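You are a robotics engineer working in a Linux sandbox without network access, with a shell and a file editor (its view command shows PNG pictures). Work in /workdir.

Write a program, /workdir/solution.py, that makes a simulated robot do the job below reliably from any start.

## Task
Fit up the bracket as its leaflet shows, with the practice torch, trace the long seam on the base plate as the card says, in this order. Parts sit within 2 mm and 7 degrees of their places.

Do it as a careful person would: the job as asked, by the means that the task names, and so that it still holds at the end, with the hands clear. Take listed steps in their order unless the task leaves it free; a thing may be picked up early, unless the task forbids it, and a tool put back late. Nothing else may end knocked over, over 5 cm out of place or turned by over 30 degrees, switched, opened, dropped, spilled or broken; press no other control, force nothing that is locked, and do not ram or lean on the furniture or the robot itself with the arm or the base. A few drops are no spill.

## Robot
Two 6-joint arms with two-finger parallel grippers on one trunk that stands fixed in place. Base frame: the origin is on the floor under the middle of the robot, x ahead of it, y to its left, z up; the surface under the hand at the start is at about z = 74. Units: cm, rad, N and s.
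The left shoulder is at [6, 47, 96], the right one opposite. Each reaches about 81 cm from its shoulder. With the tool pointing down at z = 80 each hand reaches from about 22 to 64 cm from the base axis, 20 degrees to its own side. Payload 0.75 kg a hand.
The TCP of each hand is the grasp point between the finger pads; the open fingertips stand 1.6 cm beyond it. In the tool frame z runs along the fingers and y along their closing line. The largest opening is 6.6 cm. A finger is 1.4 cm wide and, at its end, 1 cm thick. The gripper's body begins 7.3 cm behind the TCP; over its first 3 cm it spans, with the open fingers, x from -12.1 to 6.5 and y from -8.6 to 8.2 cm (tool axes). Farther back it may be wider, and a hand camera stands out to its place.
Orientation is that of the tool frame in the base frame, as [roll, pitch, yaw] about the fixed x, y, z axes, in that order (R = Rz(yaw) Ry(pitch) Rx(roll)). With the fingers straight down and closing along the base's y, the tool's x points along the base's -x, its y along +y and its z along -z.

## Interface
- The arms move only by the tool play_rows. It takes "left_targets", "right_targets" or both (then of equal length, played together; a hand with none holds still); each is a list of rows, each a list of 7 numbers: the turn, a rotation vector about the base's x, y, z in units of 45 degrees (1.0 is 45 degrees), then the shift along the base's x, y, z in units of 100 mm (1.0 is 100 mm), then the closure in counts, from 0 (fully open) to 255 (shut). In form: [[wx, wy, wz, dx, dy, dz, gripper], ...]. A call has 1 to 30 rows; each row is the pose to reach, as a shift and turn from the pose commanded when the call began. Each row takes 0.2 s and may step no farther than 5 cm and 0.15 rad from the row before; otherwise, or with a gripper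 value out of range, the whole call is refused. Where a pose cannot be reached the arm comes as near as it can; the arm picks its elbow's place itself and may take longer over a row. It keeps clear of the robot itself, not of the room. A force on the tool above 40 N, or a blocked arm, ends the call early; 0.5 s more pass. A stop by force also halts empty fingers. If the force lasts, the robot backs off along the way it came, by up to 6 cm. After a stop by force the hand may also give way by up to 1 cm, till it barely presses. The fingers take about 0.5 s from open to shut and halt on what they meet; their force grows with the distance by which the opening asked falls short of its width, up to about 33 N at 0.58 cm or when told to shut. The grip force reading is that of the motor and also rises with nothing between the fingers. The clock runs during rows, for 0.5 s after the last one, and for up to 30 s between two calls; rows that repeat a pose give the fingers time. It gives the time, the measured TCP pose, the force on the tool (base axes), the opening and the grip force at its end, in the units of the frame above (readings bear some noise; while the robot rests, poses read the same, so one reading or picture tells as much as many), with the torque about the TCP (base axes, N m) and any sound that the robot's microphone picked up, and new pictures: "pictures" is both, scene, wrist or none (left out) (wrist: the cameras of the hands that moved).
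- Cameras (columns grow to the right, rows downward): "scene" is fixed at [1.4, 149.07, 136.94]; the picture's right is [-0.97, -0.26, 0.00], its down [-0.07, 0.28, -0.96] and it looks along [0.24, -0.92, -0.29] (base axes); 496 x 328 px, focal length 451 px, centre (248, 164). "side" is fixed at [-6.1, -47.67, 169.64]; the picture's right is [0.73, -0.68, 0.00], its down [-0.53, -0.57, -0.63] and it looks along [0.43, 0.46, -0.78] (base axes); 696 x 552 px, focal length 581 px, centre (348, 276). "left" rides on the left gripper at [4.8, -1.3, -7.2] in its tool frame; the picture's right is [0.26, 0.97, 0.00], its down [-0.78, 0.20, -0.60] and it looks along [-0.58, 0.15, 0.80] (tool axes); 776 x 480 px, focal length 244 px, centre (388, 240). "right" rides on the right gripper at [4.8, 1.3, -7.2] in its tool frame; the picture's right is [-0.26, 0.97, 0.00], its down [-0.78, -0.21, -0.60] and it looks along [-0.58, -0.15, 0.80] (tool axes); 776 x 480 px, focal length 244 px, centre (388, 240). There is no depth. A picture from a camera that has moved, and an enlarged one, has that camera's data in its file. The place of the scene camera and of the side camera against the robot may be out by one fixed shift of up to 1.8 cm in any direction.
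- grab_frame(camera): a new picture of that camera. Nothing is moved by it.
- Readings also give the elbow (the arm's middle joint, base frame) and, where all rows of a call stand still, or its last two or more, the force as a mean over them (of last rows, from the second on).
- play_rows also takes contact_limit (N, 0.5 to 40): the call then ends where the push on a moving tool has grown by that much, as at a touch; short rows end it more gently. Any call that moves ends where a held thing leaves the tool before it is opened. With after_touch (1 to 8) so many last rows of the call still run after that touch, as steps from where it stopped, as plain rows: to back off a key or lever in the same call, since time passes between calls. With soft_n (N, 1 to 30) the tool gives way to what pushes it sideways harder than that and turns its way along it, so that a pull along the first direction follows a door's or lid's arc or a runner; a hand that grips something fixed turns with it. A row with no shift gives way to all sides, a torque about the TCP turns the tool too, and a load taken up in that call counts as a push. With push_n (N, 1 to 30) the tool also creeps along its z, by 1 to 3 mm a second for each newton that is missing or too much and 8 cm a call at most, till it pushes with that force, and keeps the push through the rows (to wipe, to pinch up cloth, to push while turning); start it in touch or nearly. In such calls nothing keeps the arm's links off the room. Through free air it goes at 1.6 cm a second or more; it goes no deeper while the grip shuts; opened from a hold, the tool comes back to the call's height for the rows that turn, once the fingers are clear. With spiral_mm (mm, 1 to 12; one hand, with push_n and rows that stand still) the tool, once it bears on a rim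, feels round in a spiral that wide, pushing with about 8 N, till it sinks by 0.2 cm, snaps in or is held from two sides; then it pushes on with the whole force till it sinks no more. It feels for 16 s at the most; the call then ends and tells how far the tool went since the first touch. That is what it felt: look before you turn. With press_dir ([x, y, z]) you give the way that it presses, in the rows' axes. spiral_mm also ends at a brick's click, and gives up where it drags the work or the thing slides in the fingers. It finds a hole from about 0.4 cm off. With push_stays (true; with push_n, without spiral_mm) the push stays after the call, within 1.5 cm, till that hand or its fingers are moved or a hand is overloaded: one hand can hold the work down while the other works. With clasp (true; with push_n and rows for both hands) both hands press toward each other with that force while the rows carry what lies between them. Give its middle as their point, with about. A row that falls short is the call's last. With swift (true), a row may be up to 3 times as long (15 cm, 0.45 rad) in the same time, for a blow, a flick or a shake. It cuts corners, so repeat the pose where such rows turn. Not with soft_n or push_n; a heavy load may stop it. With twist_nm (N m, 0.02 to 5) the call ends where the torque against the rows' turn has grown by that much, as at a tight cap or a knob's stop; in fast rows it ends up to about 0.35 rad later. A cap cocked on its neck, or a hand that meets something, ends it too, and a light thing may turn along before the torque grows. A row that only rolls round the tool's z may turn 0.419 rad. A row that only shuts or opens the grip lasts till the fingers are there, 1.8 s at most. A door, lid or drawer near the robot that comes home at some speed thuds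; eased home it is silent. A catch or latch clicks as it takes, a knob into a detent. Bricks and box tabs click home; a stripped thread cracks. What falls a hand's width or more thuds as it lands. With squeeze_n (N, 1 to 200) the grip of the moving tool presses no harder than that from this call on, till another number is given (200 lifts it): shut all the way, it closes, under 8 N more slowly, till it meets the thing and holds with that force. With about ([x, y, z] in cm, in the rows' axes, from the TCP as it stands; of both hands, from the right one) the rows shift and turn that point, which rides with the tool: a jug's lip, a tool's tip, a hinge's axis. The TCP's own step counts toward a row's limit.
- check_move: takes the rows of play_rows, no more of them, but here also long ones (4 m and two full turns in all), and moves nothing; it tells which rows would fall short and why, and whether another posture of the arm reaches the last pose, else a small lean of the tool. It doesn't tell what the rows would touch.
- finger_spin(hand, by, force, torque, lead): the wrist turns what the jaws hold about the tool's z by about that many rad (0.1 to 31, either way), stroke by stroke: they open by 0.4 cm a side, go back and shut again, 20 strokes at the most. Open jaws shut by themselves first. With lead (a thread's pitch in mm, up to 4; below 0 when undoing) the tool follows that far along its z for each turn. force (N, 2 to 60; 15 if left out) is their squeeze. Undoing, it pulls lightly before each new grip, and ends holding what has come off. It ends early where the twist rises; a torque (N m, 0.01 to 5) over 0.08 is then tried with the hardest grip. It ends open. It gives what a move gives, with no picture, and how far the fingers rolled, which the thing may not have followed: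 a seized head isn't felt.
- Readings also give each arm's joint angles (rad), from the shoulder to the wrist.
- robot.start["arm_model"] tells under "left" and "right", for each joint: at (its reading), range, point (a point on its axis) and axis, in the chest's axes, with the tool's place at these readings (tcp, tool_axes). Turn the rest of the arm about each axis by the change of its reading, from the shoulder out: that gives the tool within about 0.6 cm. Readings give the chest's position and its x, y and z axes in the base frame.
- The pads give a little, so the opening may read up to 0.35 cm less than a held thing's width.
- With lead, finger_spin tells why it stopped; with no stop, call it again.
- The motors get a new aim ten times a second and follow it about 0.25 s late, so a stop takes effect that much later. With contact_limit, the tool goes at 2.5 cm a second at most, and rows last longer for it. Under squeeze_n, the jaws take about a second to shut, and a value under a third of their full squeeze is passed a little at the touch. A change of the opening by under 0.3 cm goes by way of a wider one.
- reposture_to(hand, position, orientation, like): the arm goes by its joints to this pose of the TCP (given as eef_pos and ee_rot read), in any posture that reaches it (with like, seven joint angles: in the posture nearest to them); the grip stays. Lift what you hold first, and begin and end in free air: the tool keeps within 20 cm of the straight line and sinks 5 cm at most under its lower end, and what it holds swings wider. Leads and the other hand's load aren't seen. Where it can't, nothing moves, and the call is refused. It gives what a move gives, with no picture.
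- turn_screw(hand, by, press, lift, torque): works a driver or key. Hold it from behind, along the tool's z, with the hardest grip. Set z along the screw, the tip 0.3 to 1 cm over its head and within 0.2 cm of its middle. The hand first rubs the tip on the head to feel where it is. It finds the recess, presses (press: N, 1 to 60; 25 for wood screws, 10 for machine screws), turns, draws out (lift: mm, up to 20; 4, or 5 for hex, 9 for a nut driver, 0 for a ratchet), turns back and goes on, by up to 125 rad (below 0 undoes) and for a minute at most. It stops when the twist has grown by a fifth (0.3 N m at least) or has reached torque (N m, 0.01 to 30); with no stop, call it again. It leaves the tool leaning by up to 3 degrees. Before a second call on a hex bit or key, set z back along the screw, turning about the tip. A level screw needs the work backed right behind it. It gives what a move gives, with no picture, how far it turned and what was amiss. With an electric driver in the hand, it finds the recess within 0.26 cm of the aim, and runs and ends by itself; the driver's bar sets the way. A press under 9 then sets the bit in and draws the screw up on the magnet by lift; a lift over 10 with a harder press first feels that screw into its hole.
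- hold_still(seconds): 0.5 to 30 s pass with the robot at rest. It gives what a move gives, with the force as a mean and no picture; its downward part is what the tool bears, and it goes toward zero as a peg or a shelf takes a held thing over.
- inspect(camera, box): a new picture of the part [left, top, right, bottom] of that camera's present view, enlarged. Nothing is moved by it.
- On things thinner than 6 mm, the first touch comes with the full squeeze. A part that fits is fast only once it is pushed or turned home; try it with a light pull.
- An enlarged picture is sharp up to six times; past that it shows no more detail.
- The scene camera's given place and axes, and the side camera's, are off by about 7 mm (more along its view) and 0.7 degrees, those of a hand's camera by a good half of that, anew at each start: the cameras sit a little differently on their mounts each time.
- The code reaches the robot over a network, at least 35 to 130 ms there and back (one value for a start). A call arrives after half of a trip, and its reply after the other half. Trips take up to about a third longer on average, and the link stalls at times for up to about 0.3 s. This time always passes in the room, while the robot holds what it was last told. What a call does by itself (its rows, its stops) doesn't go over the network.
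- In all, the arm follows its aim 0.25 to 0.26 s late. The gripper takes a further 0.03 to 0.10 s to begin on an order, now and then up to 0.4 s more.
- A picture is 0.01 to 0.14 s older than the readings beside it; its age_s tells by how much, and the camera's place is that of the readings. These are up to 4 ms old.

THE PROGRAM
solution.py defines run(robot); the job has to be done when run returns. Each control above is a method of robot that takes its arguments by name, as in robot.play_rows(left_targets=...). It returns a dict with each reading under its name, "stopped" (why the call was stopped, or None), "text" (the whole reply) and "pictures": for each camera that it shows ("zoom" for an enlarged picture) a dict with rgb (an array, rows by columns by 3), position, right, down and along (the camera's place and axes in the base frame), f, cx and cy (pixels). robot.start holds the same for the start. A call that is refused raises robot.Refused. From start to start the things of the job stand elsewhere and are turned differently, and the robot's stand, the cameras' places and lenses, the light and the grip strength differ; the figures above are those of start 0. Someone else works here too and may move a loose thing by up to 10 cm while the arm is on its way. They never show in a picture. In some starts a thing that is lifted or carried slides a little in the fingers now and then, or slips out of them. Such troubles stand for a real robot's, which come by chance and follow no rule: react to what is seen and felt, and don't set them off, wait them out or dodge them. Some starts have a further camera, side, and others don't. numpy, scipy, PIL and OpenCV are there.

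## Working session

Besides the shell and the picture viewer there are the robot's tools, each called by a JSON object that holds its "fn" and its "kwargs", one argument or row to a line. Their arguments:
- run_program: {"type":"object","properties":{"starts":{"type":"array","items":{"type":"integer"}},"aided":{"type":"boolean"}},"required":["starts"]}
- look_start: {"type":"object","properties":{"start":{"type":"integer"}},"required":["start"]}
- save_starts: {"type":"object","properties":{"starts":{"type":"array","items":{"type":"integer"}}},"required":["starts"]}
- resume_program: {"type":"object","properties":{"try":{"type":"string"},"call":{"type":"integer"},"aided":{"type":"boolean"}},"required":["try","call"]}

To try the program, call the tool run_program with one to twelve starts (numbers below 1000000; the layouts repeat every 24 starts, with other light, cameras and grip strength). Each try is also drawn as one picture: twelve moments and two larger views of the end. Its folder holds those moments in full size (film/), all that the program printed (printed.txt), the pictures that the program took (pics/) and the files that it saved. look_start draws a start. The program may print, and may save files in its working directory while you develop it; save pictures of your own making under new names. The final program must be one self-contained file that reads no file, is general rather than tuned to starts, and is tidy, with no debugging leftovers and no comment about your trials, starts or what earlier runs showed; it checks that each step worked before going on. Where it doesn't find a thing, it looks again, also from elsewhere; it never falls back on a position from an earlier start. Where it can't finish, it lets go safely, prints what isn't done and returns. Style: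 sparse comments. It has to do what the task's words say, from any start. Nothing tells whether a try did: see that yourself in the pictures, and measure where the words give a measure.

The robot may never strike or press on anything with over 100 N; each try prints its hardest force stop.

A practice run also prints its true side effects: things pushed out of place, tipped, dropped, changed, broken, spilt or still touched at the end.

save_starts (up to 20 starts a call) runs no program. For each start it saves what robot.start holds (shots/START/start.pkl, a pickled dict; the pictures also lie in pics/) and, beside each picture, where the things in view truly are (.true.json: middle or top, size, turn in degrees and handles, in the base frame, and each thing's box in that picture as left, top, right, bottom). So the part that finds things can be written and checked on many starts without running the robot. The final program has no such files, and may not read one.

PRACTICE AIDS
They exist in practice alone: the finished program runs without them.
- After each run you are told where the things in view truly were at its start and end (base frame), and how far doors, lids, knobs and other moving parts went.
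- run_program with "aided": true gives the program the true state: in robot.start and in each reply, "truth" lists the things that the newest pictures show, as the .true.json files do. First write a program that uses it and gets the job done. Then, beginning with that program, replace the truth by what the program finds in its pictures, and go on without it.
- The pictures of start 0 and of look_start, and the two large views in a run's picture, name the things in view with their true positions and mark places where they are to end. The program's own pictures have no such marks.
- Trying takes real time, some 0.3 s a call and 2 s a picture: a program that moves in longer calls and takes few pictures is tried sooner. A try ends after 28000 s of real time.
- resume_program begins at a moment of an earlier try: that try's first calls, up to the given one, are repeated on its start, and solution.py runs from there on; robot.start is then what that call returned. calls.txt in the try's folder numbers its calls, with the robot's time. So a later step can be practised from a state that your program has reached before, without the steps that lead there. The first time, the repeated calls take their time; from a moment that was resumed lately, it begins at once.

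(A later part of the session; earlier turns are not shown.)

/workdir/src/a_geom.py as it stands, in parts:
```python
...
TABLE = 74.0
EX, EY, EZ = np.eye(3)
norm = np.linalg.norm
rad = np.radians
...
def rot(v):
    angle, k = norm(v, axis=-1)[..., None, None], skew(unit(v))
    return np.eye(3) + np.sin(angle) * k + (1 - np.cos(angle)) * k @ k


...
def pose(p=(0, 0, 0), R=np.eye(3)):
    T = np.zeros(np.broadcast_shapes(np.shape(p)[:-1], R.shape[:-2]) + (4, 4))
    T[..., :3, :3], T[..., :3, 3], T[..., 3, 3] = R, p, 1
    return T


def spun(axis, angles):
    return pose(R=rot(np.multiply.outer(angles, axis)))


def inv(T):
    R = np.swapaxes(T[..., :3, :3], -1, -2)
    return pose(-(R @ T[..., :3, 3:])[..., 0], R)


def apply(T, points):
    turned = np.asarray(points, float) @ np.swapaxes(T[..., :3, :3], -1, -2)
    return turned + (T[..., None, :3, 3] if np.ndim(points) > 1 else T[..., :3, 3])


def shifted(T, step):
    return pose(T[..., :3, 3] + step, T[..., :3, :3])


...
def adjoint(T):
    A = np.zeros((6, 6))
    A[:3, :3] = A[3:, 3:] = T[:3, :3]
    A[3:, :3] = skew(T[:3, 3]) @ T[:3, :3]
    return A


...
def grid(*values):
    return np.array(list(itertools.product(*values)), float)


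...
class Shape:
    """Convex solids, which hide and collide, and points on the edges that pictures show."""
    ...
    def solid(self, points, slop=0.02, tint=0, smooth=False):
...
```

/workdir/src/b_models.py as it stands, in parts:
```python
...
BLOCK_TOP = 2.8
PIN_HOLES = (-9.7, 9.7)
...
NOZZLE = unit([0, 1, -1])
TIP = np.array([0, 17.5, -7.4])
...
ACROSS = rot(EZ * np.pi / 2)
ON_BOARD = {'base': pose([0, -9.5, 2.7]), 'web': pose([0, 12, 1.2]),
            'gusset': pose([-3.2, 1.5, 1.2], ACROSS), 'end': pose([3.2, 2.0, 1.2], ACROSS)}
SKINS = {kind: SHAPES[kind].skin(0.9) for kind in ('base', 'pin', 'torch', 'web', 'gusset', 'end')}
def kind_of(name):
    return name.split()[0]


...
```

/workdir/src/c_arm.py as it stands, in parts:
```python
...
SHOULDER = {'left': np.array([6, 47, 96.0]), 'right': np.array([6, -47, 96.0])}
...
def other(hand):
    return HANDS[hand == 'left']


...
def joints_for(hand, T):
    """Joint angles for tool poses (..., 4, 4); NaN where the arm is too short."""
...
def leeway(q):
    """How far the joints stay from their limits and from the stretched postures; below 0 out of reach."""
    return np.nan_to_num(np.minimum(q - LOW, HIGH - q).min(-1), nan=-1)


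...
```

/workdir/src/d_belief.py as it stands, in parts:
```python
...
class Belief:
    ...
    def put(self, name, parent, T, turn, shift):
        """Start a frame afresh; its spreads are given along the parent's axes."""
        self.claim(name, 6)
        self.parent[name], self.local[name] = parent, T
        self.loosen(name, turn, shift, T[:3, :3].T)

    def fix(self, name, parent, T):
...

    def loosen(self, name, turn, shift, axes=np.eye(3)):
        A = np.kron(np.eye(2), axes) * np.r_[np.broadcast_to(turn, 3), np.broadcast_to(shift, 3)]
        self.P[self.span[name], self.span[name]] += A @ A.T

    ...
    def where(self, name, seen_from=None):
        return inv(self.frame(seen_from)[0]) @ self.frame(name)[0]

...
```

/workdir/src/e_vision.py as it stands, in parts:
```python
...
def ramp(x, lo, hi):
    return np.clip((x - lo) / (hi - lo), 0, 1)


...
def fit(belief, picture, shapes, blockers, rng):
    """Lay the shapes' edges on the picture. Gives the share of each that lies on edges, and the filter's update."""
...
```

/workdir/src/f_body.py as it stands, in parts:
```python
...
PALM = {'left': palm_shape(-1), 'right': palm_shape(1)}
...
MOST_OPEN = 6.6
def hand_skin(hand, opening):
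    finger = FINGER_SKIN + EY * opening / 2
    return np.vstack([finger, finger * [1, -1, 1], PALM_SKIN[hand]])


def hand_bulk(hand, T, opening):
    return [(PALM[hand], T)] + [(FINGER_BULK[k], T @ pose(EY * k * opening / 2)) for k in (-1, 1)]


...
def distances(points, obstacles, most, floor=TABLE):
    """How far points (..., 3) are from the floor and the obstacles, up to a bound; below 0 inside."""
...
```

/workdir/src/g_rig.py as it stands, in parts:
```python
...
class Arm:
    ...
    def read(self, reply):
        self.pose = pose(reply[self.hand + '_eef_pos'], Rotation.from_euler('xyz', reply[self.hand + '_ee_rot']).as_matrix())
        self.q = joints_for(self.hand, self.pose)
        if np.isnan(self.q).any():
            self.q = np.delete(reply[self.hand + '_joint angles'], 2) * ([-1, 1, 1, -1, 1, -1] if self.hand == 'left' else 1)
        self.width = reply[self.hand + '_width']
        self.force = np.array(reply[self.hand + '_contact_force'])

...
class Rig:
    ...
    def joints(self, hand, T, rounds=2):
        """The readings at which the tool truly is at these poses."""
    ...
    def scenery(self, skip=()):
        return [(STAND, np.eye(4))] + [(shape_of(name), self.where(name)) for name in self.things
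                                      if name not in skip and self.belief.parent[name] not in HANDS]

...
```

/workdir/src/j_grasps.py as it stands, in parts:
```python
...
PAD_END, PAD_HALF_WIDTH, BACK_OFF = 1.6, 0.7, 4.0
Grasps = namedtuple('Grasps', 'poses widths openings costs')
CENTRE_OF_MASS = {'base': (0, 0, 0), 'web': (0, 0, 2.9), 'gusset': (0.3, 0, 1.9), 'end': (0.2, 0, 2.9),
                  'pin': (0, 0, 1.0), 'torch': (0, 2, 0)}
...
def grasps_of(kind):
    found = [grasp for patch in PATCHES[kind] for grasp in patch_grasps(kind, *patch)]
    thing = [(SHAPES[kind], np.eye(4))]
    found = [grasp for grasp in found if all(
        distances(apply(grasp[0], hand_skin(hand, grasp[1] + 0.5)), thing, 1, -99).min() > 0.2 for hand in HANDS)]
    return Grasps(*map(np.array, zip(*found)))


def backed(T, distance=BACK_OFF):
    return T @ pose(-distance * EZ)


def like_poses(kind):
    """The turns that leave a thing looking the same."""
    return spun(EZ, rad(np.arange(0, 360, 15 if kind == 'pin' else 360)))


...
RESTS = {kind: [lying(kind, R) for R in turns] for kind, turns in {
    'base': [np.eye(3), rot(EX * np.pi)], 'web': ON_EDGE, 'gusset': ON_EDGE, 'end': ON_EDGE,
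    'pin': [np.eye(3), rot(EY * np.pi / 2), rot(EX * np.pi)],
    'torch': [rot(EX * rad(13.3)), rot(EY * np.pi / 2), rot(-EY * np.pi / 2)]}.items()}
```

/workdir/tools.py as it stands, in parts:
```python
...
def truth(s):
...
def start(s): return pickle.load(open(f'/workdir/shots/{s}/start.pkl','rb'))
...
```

```bash
cd /workdir && cat src/h_eyes.py src/j_grasps.py src/y_dev.py ex/e1.py mk.py dv.py tools.py ov.py
```

```text
# ---------------------------------------------------------------- looking

class Eyes(Rig):
    def __init__(self, robot):
        super().__init__(robot)
        self.lenses = {camera: Picture(camera, data) for camera, data in robot.start['pictures'].items()}
        for camera, lens in self.lenses.items():
            if camera in HANDS:
                self.belief.put(camera + ' camera', camera, inv(self.arms[camera].pose) @ lens.given, 0.005, 0.35)
            else:
                self.belief.put(camera + ' camera', None, lens.given, 0.009, 0.9)

    def box_round(self, camera, point, span, eye=None):
        """The part of a camera's view that shows about that many cm round a point, or None."""
        lens = self.lenses[camera]
        local = apply(inv(self.where(camera + ' camera') if eye is None else eye), point)
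        if not lens.shows(local, 8):
            return None
        half = lens.size / 2 * np.clip(span * lens.f / local[2] / lens.size[1], 1 / 6, 1)
        middle = np.clip(lens.pixels(local), half, lens.size - half)
        return [int(v) for v in np.r_[middle - half, middle + half]]

    def picture(self, camera, box=None):
        if box is None or box[2] - box[0] > 0.9 * self.lenses[camera].size[0]:
            return Picture(camera, self.robot.grab_frame(camera=camera)['pictures'][camera])
        return Picture(camera, self.robot.inspect(camera=camera, box=box)['pictures']['zoom'])

    def screens(self, camera, step=None):
        """All that may hide something from a camera: name, and shape, pose and margin."""
        def seen(name):
            return self.belief.relative(name, camera + ' camera', step)[0]
        found = [(name, (shape_of(name), seen(name), -0.015)) for name in self.things]
        for hand, arm in self.arms.items():
            margin = 0.12 if hand == camera else 0.25
            found += [(f'{hand} finger {k}', (FINGERS[k][1], seen(f'{hand} finger {k}'), margin)) for k in (-1, 1)]
            if hand != camera:
                found += [(hand, (PALM[hand], seen(hand), 0.2))]
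                found += [(hand, (LIMB, seen(None) @ T, 0)) for T in limbs(hand, arm.q)]
        return found

    def observe(self, picture, names, least=0.5):
        """Fit the named things to a picture, leaving out those that it does not bear out. Gives their shares."""
        shapes = {name: FINGERS[int(name.split()[-1])][0] if 'finger' in name else shape_of(name) for name in names}
        found = {}
        while shapes:
            shares, update = fit(self.belief, picture, shapes, lambda step: self.screens(picture.camera, step), self.rng)
            found.update({name: share for name, (share, _) in shares.items()})
            if not shares:
                break
            worst = min(shares, key=shares.get)
            if found[worst] >= least:
                self.belief.accept(*update)
                break
            del shapes[worst]
        return found

    def look(self, camera, names, point=None, span=12):
        box = None if point is None else self.box_round(camera, point, span)
        return self.observe(self.picture(camera, box), names) if point is None or box else {}

    def calibrate(self, hand):
        """Find how the hand's camera sits, by the fingers' edges."""
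        names = [f'{hand} finger {k}' for k in (-1, 1)]
        self.look(hand, names)
        return self.look(hand, names, apply(self.where(hand), [0, 0, -1]), 6)


# ---------------------------------------------------------------- ways to hold and to lay down each thing

PAD_END, PAD_HALF_WIDTH, BACK_OFF = 1.6, 0.7, 4.0
Grasps = namedtuple('Grasps', 'poses widths openings costs')
CENTRE_OF_MASS = {'base': (0, 0, 0), 'web': (0, 0, 2.9), 'gusset': (0.3, 0, 1.9), 'end': (0.2, 0, 2.9),
                  'pin': (0, 0, 1.0), 'torch': (0, 2, 0)}
HEFT = {'base': 1.0, 'web': 0.5, 'gusset': 0.15, 'end': 0.25, 'pin': 0.15, 'torch': 0.5}
DEEP, SHALLOW = (2.0, 2.9), (0.45, 0.75, 1.0, 1.4, 2.0)


def box_outline(a0, a1, b0, b1):
    return [(a0, b0), (a1, b0), (a1, b1), (a0, b1)]


# Where the pads can bear: closing axis, middle along it, width, outline in the other two axes, offsets, depths, cost.
PATCHES = {
    'base': [(1, 0, 5.8, box_outline(-11, 11, -0.3, 0.3), (-1.4, 0, 1.4), SHALLOW, 0),
             (2, 0, 0.6, box_outline(-11, 11, -2.9, 2.9), (0,), (3.2,), 1)],
    'web': [(1, 0, 0.5, WEB, (-3, -1.5, 0, 1.5, 3), DEEP, 0),
            (2, 3, 6, box_outline(-1, 1, -0.25, 0.25), (0,), SHALLOW[:3], 1)],
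    'gusset': [(1, 0, 0.5, GUSSET, (-1.5, -0.75, 0, 0.75, 1.5), (1.5, 2.2), 0),
               (0, 0, 3.7, box_outline(-0.25, 0.25, 0, 1.4), (-1.2, -0.8, 0, 0.8, 1.2), SHALLOW[:3], 1)],
    'end': [(1, 0, 0.5, END_PLATE, (-1.8, -0.9, 0, 0.9, 1.8), DEEP, 0),
            (0, 0, 5.2, box_outline(-0.25, 0.25, 0, 3.4), (-0.7, 0, 0.7), SHALLOW[:3], 1)],
    'pin': [(1, 0, 1.8, box_outline(-0.15, 0.15, 0, 2.3), (-0.35, 0, 0.35), (0.8, 1.1, 1.5, 1.9), 0),
            (1, 0, 0.8, box_outline(-0.15, 0.15, -2, 0), (-2.5, 0, 2.5), (0.9, 1.5), 1)],
    'torch': [(0, 0, 3, box_outline(-5.5, 5.5, -0.9, 0.9), (-2.5, 0, 2.5), (1.9, 2.7), 0),
              (2, 0, 3, box_outline(-0.9, 0.9, -5.5, 5.5), (-2.5, 0, 2.5), (1.9, 2.7), 0)],
}


def patch_grasps(kind, axis, middle, width, outline, offsets, depths, extra):
    plane, closing = np.delete(np.eye(3), axis, 0), np.eye(3)[axis]
    centre = plane @ CENTRE_OF_MASS[kind]
    low, high = np.min(outline, 0), np.max(outline, 0)
    points = grid(*(np.arange(a + 0.05, b, 0.1) for a, b in zip(low, high)))
    sides = ConvexHull(outline).equations
    points = points[(points @ sides[:, :2].T + sides[:, 2]).max(1) < 0] - centre
    for angle, offset, depth in itertools.product(rad(np.arange(0, 360, 15)), offsets, depths):
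        along, across = np.array([np.cos(angle), np.sin(angle)]), np.array([-np.sin(angle), np.cos(angle)])
        strip = points[abs(points @ across - offset) < PAD_HALF_WIDTH]
        if not len(strip):
            continue
        tip = (strip @ along).min() + depth
        borne = strip[strip @ along < tip]
        sure = ((borne @ along < tip - 0.2) & (abs(borne @ across - offset) < PAD_HALF_WIDTH - 0.15)).mean()
        lever, moment = norm(borne - borne.mean(0), axis=1).mean(), norm(borne.mean(0)) * HEFT[kind]
        cost = extra + (0.3 + 0.35 * moment) / (lever + 1e-3) + 1.5 * (1 - sure)
        if cost < 4.5 and len(borne) > 20:
            place = (centre + offset * across + (tip - PAD_END) * along) @ plane + middle * closing
            for flip in (-1, 1):
                yield pose(place, tool_axes(along @ plane, closing * flip)), width, min(width + 2, MOST_OPEN), cost


@functools.cache
def grasps_of(kind):
    found = [grasp for patch in PATCHES[kind] for grasp in patch_grasps(kind, *patch)]
    thing = [(SHAPES[kind], np.eye(4))]
    found = [grasp for grasp in found if all(
        distances(apply(grasp[0], hand_skin(hand, grasp[1] + 0.5)), thing, 1, -99).min() > 0.2 for hand in HANDS)]
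    return Grasps(*map(np.array, zip(*found)))


def backed(T, distance=BACK_OFF):
    return T @ pose(-distance * EZ)


def like_poses(kind):
    """The turns that leave a thing looking the same."""
    return spun(EZ, rad(np.arange(0, 360, 15 if kind == 'pin' else 360)))


def lying(kind, R):
    """The thing so turned, on the plane z = 0, with its centre of mass over the origin."""
    T = pose(R=R)
    return shifted(T, -np.r_[apply(T, CENTRE_OF_MASS[kind])[:2], apply(T, SHAPES[kind].corners)[:, 2].min()])


ON_EDGE = [rot(EX * np.pi / 2), rot(-EX * np.pi / 2)]
RESTS = {kind: [lying(kind, R) for R in turns] for kind, turns in {
    'base': [np.eye(3), rot(EX * np.pi)], 'web': ON_EDGE, 'gusset': ON_EDGE, 'end': ON_EDGE,
    'pin': [np.eye(3), rot(EY * np.pi / 2), rot(EX * np.pi)],
    'torch': [rot(EX * rad(13.3)), rot(EY * np.pi / 2), rot(-EY * np.pi / 2)]}.items()}


# ================================================================ DEV ONLY
import pickle, time, traceback, sys
np.set_printoptions(precision=2, suppress=True, linewidth=200)


class Recorder:
    def __init__(self, robot):
        self.robot, self.start, self.Refused, self.log = robot, robot.start, robot.Refused, [('start', {}, self.slim(robot.start))]
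        self.truth = robot.start.get('truth')
        self.last = robot.start

    def slim(self, r):
        r = dict(r)
        r['pictures'] = {k: {**v, 'rgb': cv2.imencode('.jpg', v['rgb'], [cv2.IMWRITE_JPEG_QUALITY, 97, cv2.IMWRITE_JPEG_SAMPLING_FACTOR, cv2.IMWRITE_JPEG_SAMPLING_FACTOR_444])[1]} for k, v in (r.get('pictures') or {}).items()}
        return r

    def __getattr__(self, name):
        def call(**kw):
            r = getattr(self.robot, name)(**kw)
            self.log.append((name, kw, self.slim(r)))
            if r.get('truth'): self.truth = r['truth']
            if 'clock' in r and 'left_eef_pos' in r: self.last = r
            if r.get('stopped'): note('STOP', r['stopped'][:150])
            return r
        return call


REC = None
TRACE = []
def note(*a):
    TRACE.append(' '.join([f'[{len(REC.log) - 1 if REC else 0}]'] + [str(x) for x in a]))


def overlay(rig, picture, names, found):
    im = picture.rgb.copy()
    im = (255 * (im / 255) ** 0.7).astype('u1')
    screens = rig.screens(picture.camera)
    for n in names:
        shape = FINGERS[int(n.split()[-1])][0] if 'finger' in n else shape_of(n)
        T = rig.where(n, picture.camera + ' camera')
        m = edges_in_view(picture, shape, T, [b for k, b in screens if k != n], 400)
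        col = (0, 255, 0) if found.get(n, 0) >= 0.5 else (255, 0, 255)
        for u in picture.pixels(apply(T, m[:, :3])): cv2.circle(im, tuple(int(round(a * 16)) for a in u), 12, col, -1, cv2.LINE_AA, 4)
    cv2.putText(im, f'{len(REC.log) - 1} {picture.camera} ' + ' '.join(f'{k}:{v:.2f}' for k, v in found.items()), (4, 16), 0, 0.5, (255, 255, 0), 1, cv2.LINE_AA)
    cv2.imwrite(f'o{len(REC.log) - 1:04d}_{picture.camera}.jpg', im[..., ::-1])


_observe = Eyes.observe
def observe(self, picture, names, *a, **k):
    before = {n: self.where(n, picture.camera + ' camera') for n in names}
    found = _observe(self, picture, names, *a, **k)
    note('see', picture.camera, f'x{picture.f / self.lenses[picture.camera].f:.1f}', ' '.join(
        f"{n}:{v:.2f}/{gap(before[n], self.where(n, picture.camera + ' camera'))[0]:.2f}" for n, v in found.items()))
    overlay(self, picture, names, found)
    return found
Eyes.observe = observe


def harness(robot, body):
    global REC
    REC = Recorder(robot)
    t = time.process_time()
    try:
        body(REC)
    except Exception:
        note(traceback.format_exc()); print(traceback.format_exc()[-600:])
    note('cpu', round(time.process_time() - t))
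    pickle.dump(REC.log, open('log.pkl', 'wb'))
    open('trace.txt', 'w').write('\n'.join(TRACE) + '\n')


JIGS = [(51,-17),(55,-20),(53,-9),(46,-3),(51,-22),(53,-16),(51.5,-19.2),(52,-13),(50,-16),(57,-17),(51.9,-19),(49,-19),(54,-21),(51,-19),(57,-4),(50,-9),(57,-24),(47,-15),(56,6),(52,-13),(58,-21),(47,-18),(51.5,-19),(52,-20)]
DOWN=np.diag([-1.,1,-1])
def tool(yaw=0,pitch=0,roll=0): return rot(EZ*rad(yaw))@rot(-EY*rad(pitch))@rot(EX*rad(roll))@DOWN
def setup(robot,jig):
    r=Eyes(robot);b=r.belief
    t={x['name']:x for x in robot.start['truth']}
    w=t['web plate'];B=pose(np.r_[w['centre'][:2],74],rot(EZ*rad(w['yaw'])))@pose([0,-12,0])
    b.put('board',None,B,[1e-4,1e-4,.02],[.2,.2,1e-3]);b.put('jig',None,pose([*jig,74],rot(EZ*rad(-90))),[1e-4,1e-4,.08],[1,1,1e-3])
    for n in ON_BOARD: b.put(n,'board',ON_BOARD[n],0.01,0.05)
    r.things=['jig','board',*ON_BOARD]
    names=list(r.things)
    r.travel('left',r.joints('left',pose([30,20,98],tool(-20,10))));r.travel('right',r.joints('right',pose([32,-25,98],tool(20,10))))
    for h in HANDS: r.calibrate(h);r.look(h,names)
    r.look('side',names,r.where('jig')[:3,3]+[-3,12,0],45)
    for h,p,R in (('left',[36,10,90],tool(-10,0)),('left',[30,25,95],tool(-50,20)),('right',[42,-18,90],tool(0,-5)),('right',[36,-30,92],tool(60,15))):
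        r.travel(h,r.joints(h,pose(p,R)));r.look(h,names)
    note('jig',r.where('jig')[:3,3],'board',r.where('board')[:3,3],B[:3,3])
    return r
import sys,glob
src=''.join(open(f).read() for f in sorted(glob.glob('/workdir/src/[a-w]_*.py')))
if len(sys.argv)>1: src+=open('/workdir/src/y_dev.py').read()+''.join('\n'+open(f).read() for f in sys.argv[1:])
compile(src,'solution.py','exec');open('/workdir/solution.py','w').write(src);print(src.count('\n'),'lines')
import glob,os
from tools import *
np.set_printoptions(precision=2,suppress=True,linewidth=170)
def source(upto='z'): return ''.join(open(f).read() for f in sorted(glob.glob('/workdir/src/[a-w]_*.py')) if os.path.basename(f)[0]<=upto)
for _f in sorted(glob.glob('/workdir/src/[a-w]_*.py')): exec(compile(open(_f).read(),_f,'exec'))
def draw(picture,items,blockers=[],im=None):
    im=picture.rgb.copy() if im is None else im
    for shape,T,col in items:
        m=edges_in_view(picture,shape,T,[b for b in blockers if b[1] is not T],1500)
        for u in picture.pixels(apply(T,m[:,:3])): cv2.circle(im,tuple(int(round(a*16)) for a in u),10,col,-1,cv2.LINE_AA,4)
    return im
def readT(r,h): return pose(r[h+'_eef_pos'],Rotation.from_euler('xyz',r[h+'_ee_rot']).as_matrix())
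def readq(r,h): return joints_for(h,readT(r,h))
import json,pickle,glob,numpy as np,cv2
def truth(s):
    T={}
    out=[]
    for f in sorted(glob.glob(f'/workdir/shots/{s}/pics/*.true.json')):
        for t in json.load(open(f))['things']:
            key=(t['name'],tuple(t['centre']))
            if key not in T:
                T[key]=t; out.append(t)
    return out
def start(s): return pickle.load(open(f'/workdir/shots/{s}/start.pkl','rb'))
def sheet(ims,cols,name,scale=1,labels=None):
    h=max(i.shape[0] for i in ims);w=max(i.shape[1] for i in ims)
    rows=(len(ims)+cols-1)//cols
    S=np.zeros((rows*h,cols*w,3),np.uint8)
    for k,i in enumerate(ims):
        i=np.ascontiguousarray(i)
        if labels: cv2.putText(i,str(labels[k]),(5,25),0,0.8,(255,255,0),2)
        S[k//cols*h:k//cols*h+i.shape[0],k%cols*w:k%cols*w+i.shape[1]]=i
    if scale!=1: S=cv2.resize(S,None,fx=scale,fy=scale,interpolation=cv2.INTER_AREA if scale<1 else cv2.INTER_CUBIC)
    cv2.imwrite(name,S[...,::-1])
import sys,glob
from tools import *
d=glob.glob(f'/workdir/runs/{sys.argv[1]}*')[0];lo,hi=int(sys.argv[2]),int(sys.argv[3])
fs=[f for f in sorted(glob.glob(d+'/o*.jpg')) if lo<=int(f.split('/')[-1][1:5])<=hi and (len(sys.argv)<6 or sys.argv[5] in f)]
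ims=[cv2.imread(f)[...,::-1] for f in fs][:20]
cols=min(len(ims),2 if len(ims)<=4 else 3 if len(ims)<=9 else 4)
sheet(ims,cols,'/tmp/a.png',float(sys.argv[4]) if len(sys.argv)>4 else min(1,1800/776/cols));print(len(fs))
```

View /workdir/start0/pics/000_side.png

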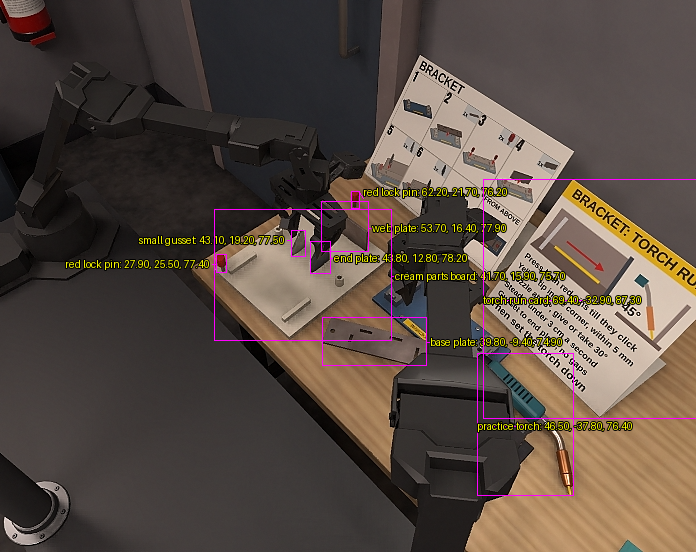

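```bash
cd /workdir && cat /tmp/l.py; python3 /tmp/l.py | head -150; ls runs ex; nproc; free -m
```

```text
import sys;sys.path.insert(0,'/workdir')
from tools import *
ab={'base plate':'B','web plate':'W','small gusset':'G','end plate':'E','red lock pin':'p','practice torch':'T','cream parts board':'bd','torch run card':'card'}
for s in range(24):
    o=[]
    for t in truth(s):
        n=ab.get(t['name'],t['name'][:9])
        if n in('G','E','W'):continue
        c=t['centre']
        if n=='T':c=t['handles'][0]
        o.append(f"{n}({c[0]:.0f},{c[1]:.0f},{c[2]:.1f} y{t.get('yaw',999):.0f}"+(f" t{t['tilt']}" if t.get('tilt') else '')+')')
    print(s,' '.join(o))
0 B(40,-9,74.9 y-60 t4) p(28,26,77.4 y150) p(62,22,76.2 y34) T(49,-34,76.7 y-48 t99) bd(42,16,75.7 y-88) card(69,-33,87.3 y-98)
1 B(42,4,76.7 y-86) p(47,-12,76.2 y-128) p(44,-36,76.2 y137) T(39,-31,75.5 y-81 t90) card(71,-44,87.3 y-106) bd(52,5,75.7 y-86)
2 B(33,23,76.7 y-90) p(49,7,74.9 y0 t90) p(59,-11,76.2 y36) T(45,-13,78.0 y72 t10) bd(42,23,75.7 y-90) leaflet(78,13,87.3 y-91)
3 B(36,23,76.7 y-81) p(56,15,77.4 y-164) p(27,-1,76.2 y-39) T(45,-35,75.5 y-165 t90) card(69,-27,87.3 y-73) teal mail(34,-53,74.1 y999) teal mail(34,-56,74.1 y999)
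4 B(32,2,76.7 y-82) p(51,-19,77.2 y140) p(42,-25,76.2 y131) T(42,-40,77.2 y-88 t13) bd(42,4,75.7 y-82) leaflet(73,-3,87.3 y-89) card(71,-53,87.3 y-90)
5 B(37,-12,74.8 y-137 t3) p(52,29,76.2 y76) p(55,-19,77.2 y72) T(36,-27,75.6 y121 t94) bd(45,14,75.7 y-92)
6 B(37,12,76.7 y-99) p(52,-0,77.4 y81) p(39,-11,76.2 y-171) T(37,-23,77.2 y138 t13) bd(46,11,75.7 y-99)
7 B(33,17,76.7 y-96) p(64,15,76.2 y-144) p(55,26,77.4 y143) T(38,-8,77.2 y147 t13) bd(42,16,75.7 y-96)
8 B(34,13,76.7 y-93) p(42,-3,76.2 y116) p(30,-19,76.2 y47) T(52,-22,78.0 y-130 t10) bd(44,12,75.7 y-93)
9 B(41,13,76.7 y-89) p(47,23,77.4 y-65) p(31,1,76.2 y-108) T(61,-30,75.5 y-91 t90) bd(50,13,75.7 y-89)
10 B(34,10,76.7 y-93) p(52,26,76.2 y-128) p(36,-10,76.2 y58) T(33,-32,77.2 y-41 t13) bd(43,10,75.7 y-93)
11 B(38,11,76.7 y-95) p(48,-1,77.6 y-26 t4) p(53,18,77.4 y-170) T(44,-33,77.2 y-112 t13) bd(48,10,75.7 y-95) leaflet(76,3,87.3 y-85)
12 B(31,9,76.7 y-90) p(48,3,77.4 y5) p(34,-26,76.2 y60) T(56,-20,78.0 y-152 t10) bd(41,9,75.7 y-90)
13 B(36,-13,74.3 y-79) p(28,2,77.4 y180) p(61,17,76.2 y123) T(43,-23,77.4 y178 t14) card(77,-39,87.3 y-108)
14 B(40,4,74.8 y23 t3) p(58,17,76.1 y-175 t90) p(37,15,77.4 y136) T(47,-38,77.2 y-76 t13)
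15 B(34,-3,74.3 y54) p(64,20,76.2 y-114) p(56,6,75.2 y114 t67) T(46,-32,77.2 y169 t13) card(68,-30,87.3 y-113)
16 B(40,7,76.7 y-88) p(42,-8,76.2 y-79) p(30,1,76.2 y-142) T(51,-28,77.3 y-122 t13) bd(49,7,75.7 y-88) card(77,-44,87.3 y-89)
17 B(29,16,76.7 y-90) p(52,2,75.3 y163 t64) p(37,29,76.2 y-9) T(40,-29,75.5 y-113 t90) bd(39,16,75.7 y-90) leaflet(65,7,87.3 y-93)
18 B(46,35,76.7 y-94) p(64,31,77.4 y-93) p(43,17,76.2 y-46) T(35,-9,77.2 y-34 t13)
19 B(39,-17,74.9 y-176 t3) p(66,15,74.9 y-83 t90) p(31,-24,76.2 y176) T(37,-50,75.5 y143 t90) card(75,-42,87.3 y-84) teal mail(39,-63,74.1 y999) teal mail(39,-66,74.1 y999)
20 B(37,6,76.7 y-96) p(60,-6,76.1 y84 t90) p(66,5,76.2 y161) T(51,-27,77.0 y109 t96) bd(47,6,75.7 y-96)
21 B(36,9,76.7 y-88) p(39,-10,76.2 y163) p(42,2,77.4 y18) T(49,-20,77.3 y63 t90) bd(45,9,75.7 y-88)
22 B(32,12,76.7 y-96) p(48,4,77.4 y18) p(62,18,76.2 y-176) T(39,-18,77.2 y152 t13) bd(42,11,75.7 y-96) card(71,-41,87.3 y-90)
23 B(32,13,76.7 y-95) p(60,5,76.2 y-180) p(40,26,76.2 y-38 t180) T(38,-51,77.2 y-15 t13) card(73,-47,87.3 y-89) teal mail(39,-68,74.1 y999) teal mail(39,-72,74.1 y999)
ex:
e1.py
e1b.py

runs:
003_start6
004_start4
005_start4
006_start22
007_start3
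008_start10
008_start22
009_start10
009_start22
010_start4
011_start4
012_start22
013_start22
2
               total        used        free      shared  buff/cache   available
Mem:            3991         359        3467          13         382        3631
Swap:              0           0           0
```

```bash
cd /workdir && python3 - <<'E'
import re
p='src/d_belief.py';s=open(p).read()
s=s.replace("""        self.loosen(name, turn, shift, T[:3, :3].T)
""","""        self.loosen(name, turn, shift, pose(R=T[:3, :3].T))
""")
s=s.replace("""    def loosen(self, name, turn, shift, axes=np.eye(3)):
        A = np.kron(np.eye(2), axes) * np.r_""","""    def loosen(self, name, turn, shift, about=np.eye(4)):
        A = adjoint(about) * np.r_""")
open(p,'w').write(s)
p='src/j_grasps.py';s=open(p).read()
s=s.replace("min(width + 2, MOST_OPEN)","min(width + 1.6, MOST_OPEN)")
s=s.replace("Grasps = namedtuple('Grasps', 'poses widths openings costs')","Grasp = namedtuple('Grasp', 'pose width opening cost')")
s=s.replace("return Grasps(*map(np.array, zip(*found)))","return Grasp(*map(np.array, zip(*found)))")
open(p,'w').write(s)
E
cat > src/k_plan.py <<'E'


# ---------------------------------------------------------------- planning

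HANDOVER, LAY_DOWN, LIFT = 2.0, 5.0, 3.0
Step = namedtuple('Step', 'action hand grasp place')


def with_lift(places):
    return np.stack([places, shifted(places, LIFT * EZ)], -3)


def strain(q):
    return np.where(leeway(q) > 0.04, ramp(leeway(q), 0.45, 0.04) ** 2 * 2, np.inf)


class Planner(Eyes):
    def fits(self, hand, name, grasps, runs, opens=True):
        """The cost of each grasp on each run of places (runs, stations, 4, 4); infinite where it does not fit."""
        run, grasp = np.indices((len(runs), len(grasps.pose))).reshape(2, -1)
        stations = [(0, BACK_OFF)] * opens + [(k, 0) for k in range(runs.shape[1])]
        postures, cost = np.zeros((len(run), 0, 6)), np.zeros(len(run))
        for k, back in stations:
            tools = runs[run, k] @ backed(grasps.pose[grasp], back)
            q = np.full((len(run), 6), np.nan)
            high = apply(tools, PALM[hand].corners[:16])[..., 2].min(1) > TABLE + 0.5
            q[high] = self.joints(hand, tools[high], 1)
            postures, cost = np.concatenate([postures, q[:, None]], 1), np.maximum(cost, strain(q))
            keep = np.isfinite(cost) & (abs(q - postures[:, -2:][:, 0]).max(1) < 1.2)
            run, grasp, postures, cost = run[keep], grasp[keep], postures[keep], cost[keep]
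        obstacles, room = self.scenery([name]), np.ones(len(run))
        for (k, back), q in zip(stations, np.swapaxes(postures, 0, 1)):
            openings = (grasps.opening if opens and k == 0 else grasps.width)[grasp]
            for opening in np.unique(openings):
                some = (openings == opening) & (room > 0.15)
                room[some] = np.minimum(room[some], self.room(hand, q[some], hand_skin(hand, opening), obstacles, 1))
        costs = np.full((len(runs), len(grasps.pose)), np.inf)
        costs[run, grasp] = np.where(room > 0.15, cost + 2 * ramp(room, 0.8, 0.15) ** 2, np.inf)
        return costs

    def fits_at(self, hand, name, grasps, places):
        """The same for picking up or laying down at each place; also gives the best of its like poses."""
        likes = places[:, None] @ like_poses(kind_of(name))
        costs = self.fits(hand, name, grasps, with_lift(likes.reshape(-1, 4, 4))).reshape(likes.shape[:2] + (-1,))
        return costs.min(1), likes[np.arange(len(places))[:, None], costs.argmin(1)]

    def meeting_places(self, name, grasps):
        """Poses in the air for a handover, and each hand's cost for each grasp there."""
        rng = np.random.default_rng(0)
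        turns = Rotation.random(500, rng).as_matrix()
        places = pose(rng.uniform([33, -10, 89], [44, 10, 95], (500, 3)), turns) @ pose(-np.array(CENTRE_OF_MASS[kind_of(name)]))
        costs = np.full((2, len(places), len(grasps.pose)), np.inf, 'f4')
        for h, hand in enumerate(HANDS):
            along = turns @ grasps.pose[:, :3, 2].T
            place, grasp = np.nonzero((along[:, 2] < 0.1) & (along[:, 1] * np.sign(SHOULDER[hand][1]) < 0.2))
            tools = places[place] @ grasps.pose[grasp]
            low = apply(tools, PALM[hand].corners)[..., 2].min(1) < TABLE + 11
            costs[h, place, grasp] = strain(joints_for(hand, backed(tools, BACK_OFF / 2))) + 3 * low
        return places, costs

    def free_places(self, name, count=3):
        """Ways to lay a thing on clear parts of the table, away from the jig."""
        kind, obstacles = kind_of(name), self.scenery([name])
        spots = grid(np.arange(32, 56, 2.5), np.arange(-45, 30, 2.5), [TABLE])
        turns = spun(EZ, rad(np.arange(0, 360, 30)))
        places = []
        for rest in RESTS[kind]:
            options = pose(spots)[:, None] @ (turns if kind != 'pin' or abs(rest[2, 2]) < 0.9 else turns[:1]) @ rest
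            points = apply(options, SKINS[kind][::len(SKINS[kind]) // 40 + 1])
            room = distances(points, obstacles, 7, 0).min(-1)
            room = np.minimum(room, np.minimum(points[..., 0].min(-1) - 26, 66 - points[..., 0].max(-1)))
            room = np.minimum(room, distances(points, [(WORK_SPACE, self.where('jig'))], 7, 0).min(-1))
            merit = np.where(room > 1, room, -99) - 0.12 * norm(spots[:, :2] - [38, -8], axis=1)[:, None]
            for _ in range(count):
                best = merit.argmax(0)
                places += [options[spot, k] for k, spot in enumerate(best) if merit[spot, k] > -50]
                merit[norm(spots[:, None] - spots[best], axis=-1) < 15] = -99
        return np.array(places).reshape(-1, 4, 4)

    def plan(self, name, runs, opens=True):
        """The first step on the cheapest way to hold a thing so that it can go along one of the runs, and the cost."""
        kind, holder = kind_of(name), self.belief.parent[name]
        grasps = grasps_of(kind)
        if holder in HANDS:
            now = self.where(holder, name), self.arms[holder].width, min(self.arms[holder].width + 1.6, MOST_OPEN), 0
            grasps = Grasp(*(np.concatenate([values, [value]]) for values, value in zip(grasps, now)))
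        ends = np.array([self.fits(hand, name, grasps, runs, opens) for hand in HANDS])
        finish, cost, first = ends.min(1), np.full((2, len(grasps.pose)), np.inf), {}

        def step(action, h, j, place):
            return Step(action, HANDS[h], Grasp(*(values[j] for values in grasps)), place)

        if holder in HANDS:
            cost[HANDS.index(holder), -1] = 0
            grasps.cost[-1] = np.inf
        for h, hand in enumerate(HANDS if holder not in HANDS else ()):
            costs, likes = self.fits_at(hand, name, grasps, self.where(name)[None])
            cost[h] = costs[0] + grasps.cost
            first.update({(h, j): step('pick', h, j, likes[0, j]) for j in np.flatnonzero(np.isfinite(cost[h]))})
        least = (finish + grasps.cost).min()
        guess = grasps.cost + np.minimum(finish, HANDOVER + least)
        waiting = {HANDOVER: np.ones(cost.shape, bool), LAY_DOWN: np.ones(cost.shape, bool)}
        meeting = resting = None
        for _ in range(500):
            total = (cost + finish).min()
            bounds = {price: np.where(open_, cost + price + least, np.inf) for price, open_ in waiting.items()}
            price = min(bounds, key=lambda key: bounds[key].min())
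            h, i = np.unravel_index(bounds[price].argmin(), cost.shape)
            if not bounds[price][h, i] < total - 0.7:
                break
            waiting[price][h, i] = False
            if price == HANDOVER:
                places, costs = meeting = meeting or self.meeting_places(name, grasps)
                both = costs[h, :, i, None] + costs[1 - h]
                offer, best = np.full(cost.shape, np.inf), np.tile(both.argmin(0), (2, 1))
                offer[1 - h] = cost[h, i] + price + both.min(0)
                for j in np.array_split(np.flatnonzero(offer[1 - h] + guess[1 - h] < total), 4):
                    offer[1 - h, j] += crowding(HANDS[h], grasps, i, j)
                places = places[best]
            else:
                if resting is None:
                    spots = self.free_places(name, 2)
                    resting = [self.fits_at(hand, name, grasps, spots) for hand in HANDS]
                both = resting[h][0][:, i, None] + np.array([costs for costs, _ in resting])
                offer, places = cost[h, i] + price + both.min(1), resting[h][1][both.argmin(1), i]
            for k, j in zip(*np.nonzero((offer + guess < total) & (offer + grasps.cost < cost))):
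                cost[k, j] = offer[k, j] + grasps.cost[j]
                first[k, j] = first.get((h, i)) or step('pass' if price == HANDOVER else 'lay', k, j, places[k, j])
        h, j = np.unravel_index((cost + finish).argmin(), cost.shape)
        return first.get((h, j)) or step('finish', h, j, runs[ends[h, :, j].argmin()]), (cost + finish).min()


def crowding(hand, grasps, i, others):
    """The cost of the other hand taking these grasps while this hand has grasp i."""
    bulk, room = hand_bulk(hand, grasps.pose[i], grasps.opening[i]), np.ones(len(others))
    for stride, back in ((7, 0), (1, 0), (2, 1.5)):
        for opening in np.unique(grasps.opening[others]):
            some = (grasps.opening[others] == opening) & (room > 0.15)
            skin = hand_skin(other(hand), opening)[::stride]
            gaps = distances(apply(backed(grasps.pose[others[some]], back), skin), bulk, 1.5, -99)
            room[some] = np.minimum(room[some], (gaps - 0.7 * ramp(-skin[:, 2], 0, 7)).min(1))
    return np.where(room > 0.15, 2 * ramp(room, 0.8, 0.15) ** 2, np.inf)
E
cat >> src/j_grasps.py <<'E'
WORK_SPACE = Shape().solid(grid((-14, 14), (-7, 6), (0, 12)), None)
E
cat > src/p_job.py <<'E'


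# ---------------------------------------------------------------- the job

Seat = namedtuple('Seat', 'parent pose depth away')
SEATS = {'base': Seat('jig', pose([0, 0, BLOCK_TOP + 0.3]), 0.8, np.zeros(3)),
         'web': Seat('base', pose([-0.4, 1.6, 0.3]), 0.6, np.zeros(3)),
         'gusset': Seat('base', pose([-5.8, -0.6, 0.3], ACROSS), 0.6, -EY),
         'end': Seat('base', pose([7.14, 0, 0.3], ACROSS), 0.6, EX)}
PIN_SEATS = [Seat('base', pose([x, 0, 0.3]), 2.0, np.zeros(3)) for x in PIN_HOLES]
SEAM = np.array([[-5.55, 1.35, 0.3], [6.89, 1.35, 0.3]])


def seat_runs(name, seat):
    seated = seat.pose @ like_poses(kind_of(name))
    return np.stack([seated, shifted(seated, seat.away + EZ * (seat.depth + 1.5))], 1)


def seam_runs():
    """Poses of the torch on the base plate from the gusset to the end plate, for each slope and each roll about the nozzle."""
    tips = np.linspace(*SEAM + [[0.5, -0.15, 0.15], [-0.5, -0.15, 0.15]], 3)
    runs = []
    for slope, roll in itertools.product(rad([38, 45, 52]), rad(np.arange(0, 360, 15))):
        middle = rot(-EX * (slope - np.pi / 4)) @ rot(NOZZLE * roll)
        side = np.cross(middle @ NOZZLE, EX)
        runs.append([pose(tip, rot(side * lean) @ middle) @ pose(-TIP) for tip, lean in zip(tips, rad([-17, 0, 17]))])
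    return np.array(runs)
E
cat > t7.py <<'E'
from dv import *
import time,sys
JIGS = [(51,-17),(55,-20),(53,-9),(46,-3),(51,-22),(53,-16),(51.5,-19.2),(52,-13),(50,-16),(57,-17),(51.9,-19),(49,-19),(54,-21),(51,-19),(57,-4),(50,-9),(57,-24),(47,-15),(56,6),(52,-13),(58,-21),(47,-18),(51.5,-19),(52,-20)]
class Fake: pass
def world(s):
    f=Fake();f.start=start(s);r=Planner(f);b=r.belief
    t=truth(s);d={x['name']:x for x in t}
    w=d['web plate'];B=pose(np.r_[w['centre'][:2],74],rot(EZ*rad(w['yaw'])))@pose([0,-12,0])
    b.put('board',None,B,0.01,0.1);b.put('jig',None,pose([*JIGS[s],74],rot(EZ*rad(-90))),0.01,0.1)
    for n in ON_BOARD: b.put(n,'board',ON_BOARD[n],0.01,0.05)
    r.things=['jig','board',*ON_BOARD]
    if d['base plate']['centre'][2]<76: b.put('base',None,pose([*d['base plate']['centre'][:2],74.3],rot(EZ*rad(d['base plate']['yaw']))),0.01,0.1)
    for k,p in enumerate([x for x in t if x['name']=='red lock pin'][:2]):
        R=rot(EZ*rad(p['yaw']))@rot(EX*rad(p.get('tilt') or 0))
        b.put(f'pin {k}',None,pose(p['centre'],R)@pose([0,0,-0.2]),0.01,0.1);r.things.append(f'pin {k}')
    return r
def show(r,n,runs,opens=True):
    t=time.time();st,c=r.plan(n,runs,opens)
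    T=st.place@st.grasp.pose if st.action!='finish' else np.eye(4)
    print(f'  {n:7s} {c:5.1f} {st.action} {st.hand} tilt {np.degrees(np.arccos(-T[2,2])):.0f} gcost {st.grasp.cost:.1f} w {st.grasp.width} ({time.time()-t:.1f}s)',flush=True)
    return st,c
def sim(r,n,runs):
    for k in range(5):
        st,c=show(r,n,runs)
        if st.action=='finish' or not np.isfinite(c): break
        if st.action=='lay': r.belief.put(n,None,st.place,0.01,0.1)
        else: r.belief.put(n,st.hand,inv(st.grasp.pose),0.01,0.1);r.arms[st.hand].width=st.grasp.width
if __name__=='__main__':
  for s in map(int,sys.argv[1:]):
    r=world(s);print('layout',s)
    seats={'base':SEATS['base']}
    pins=sorted(['pin 0','pin 1'],key=lambda n:-r.where(n)[1,3])
    seats.update(zip(pins,PIN_SEATS));seats.update(SEATS)
    for n,seat in seats.items():
        sim(r,n,r.where(seat.parent)@seat_runs(n,seat))
        r.belief.put(n,seat.parent,seat.pose,0.01,0.1)
E
python3 t7.py 22 7
```

```text
layout 22
  base      1.9 pick right tilt 30 gcost 1.0 w 5.8 (0.7s)
  base      0.0 finish right tilt 180 gcost inf w 5.8 (0.1s)
  pin 1     3.1 pick left tilt 45 gcost 1.2 w 1.8 (2.4s)
  pin 1     1.7 finish left tilt 180 gcost inf w 1.8 (1.3s)
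  pin 0     1.6 pick right tilt 45 gcost 1.2 w 1.8 (2.9s)
  pin 0     0.1 finish right tilt 180 gcost inf w 1.8 (1.7s)
  web       3.9 pick right tilt 60 gcost 2.2 w 0.5 (0.6s)
  web       0.0 finish right tilt 180 gcost inf w 0.5 (0.1s)
  gusset    4.6 pick left tilt 0 gcost 1.0 w 0.5 (5.5s)
  gusset    3.5 pass right tilt 43 gcost 1.1 w 0.5 (1.4s)
  gusset    0.1 finish right tilt 180 gcost inf w 0.5 (0.1s)
  end       2.7 pick right tilt 45 gcost 2.2 w 5.2 (0.8s)
  end       0.0 finish right tilt 180 gcost inf w 5.2 (0.1s)
layout 7
  base      2.5 pick right tilt 45 gcost 1.3 w 5.8 (0.2s)
  base      0.1 finish right tilt 180 gcost inf w 5.8 (0.1s)
  pin 1     2.1 pick left tilt 45 gcost 1.6 w 1.8 (2.6s)
  pin 1     0.5 finish left tilt 180 gcost inf w 1.8 (1.0s)
  pin 0     7.9 pick left tilt 30 gcost 0.8 w 1.8 (36.6s)
  pin 0     6.3 lay right tilt 0 gcost 1.0 w 1.8 (35.0s)
  pin 0     1.1 pick right tilt 0 gcost 1.0 w 1.8 (4.3s)
  pin 0     0.0 finish right tilt 180 gcost inf w 1.8 (1.5s)
  web       5.4 pick left tilt 30 gcost 1.2 w 0.5 (2.3s)
  web       3.9 pass right tilt 17 gcost 1.9 w 0.5 (0.8s)
  web       0.0 finish right tilt 180 gcost inf w 0.5 (0.1s)
  gusset    4.8 pick left tilt 0 gcost 1.0 w 0.5 (2.8s)
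  gusset    3.7 pass right tilt 43 gcost 1.1 w 0.5 (1.9s)
  gusset    0.3 finish right tilt 180 gcost inf w 0.5 (0.1s)
  end       3.7 pick right tilt 60 gcost 2.1 w 5.2 (0.3s)
  end       0.1 finish right tilt 180 gcost inf w 5.2 (0.2s)
```

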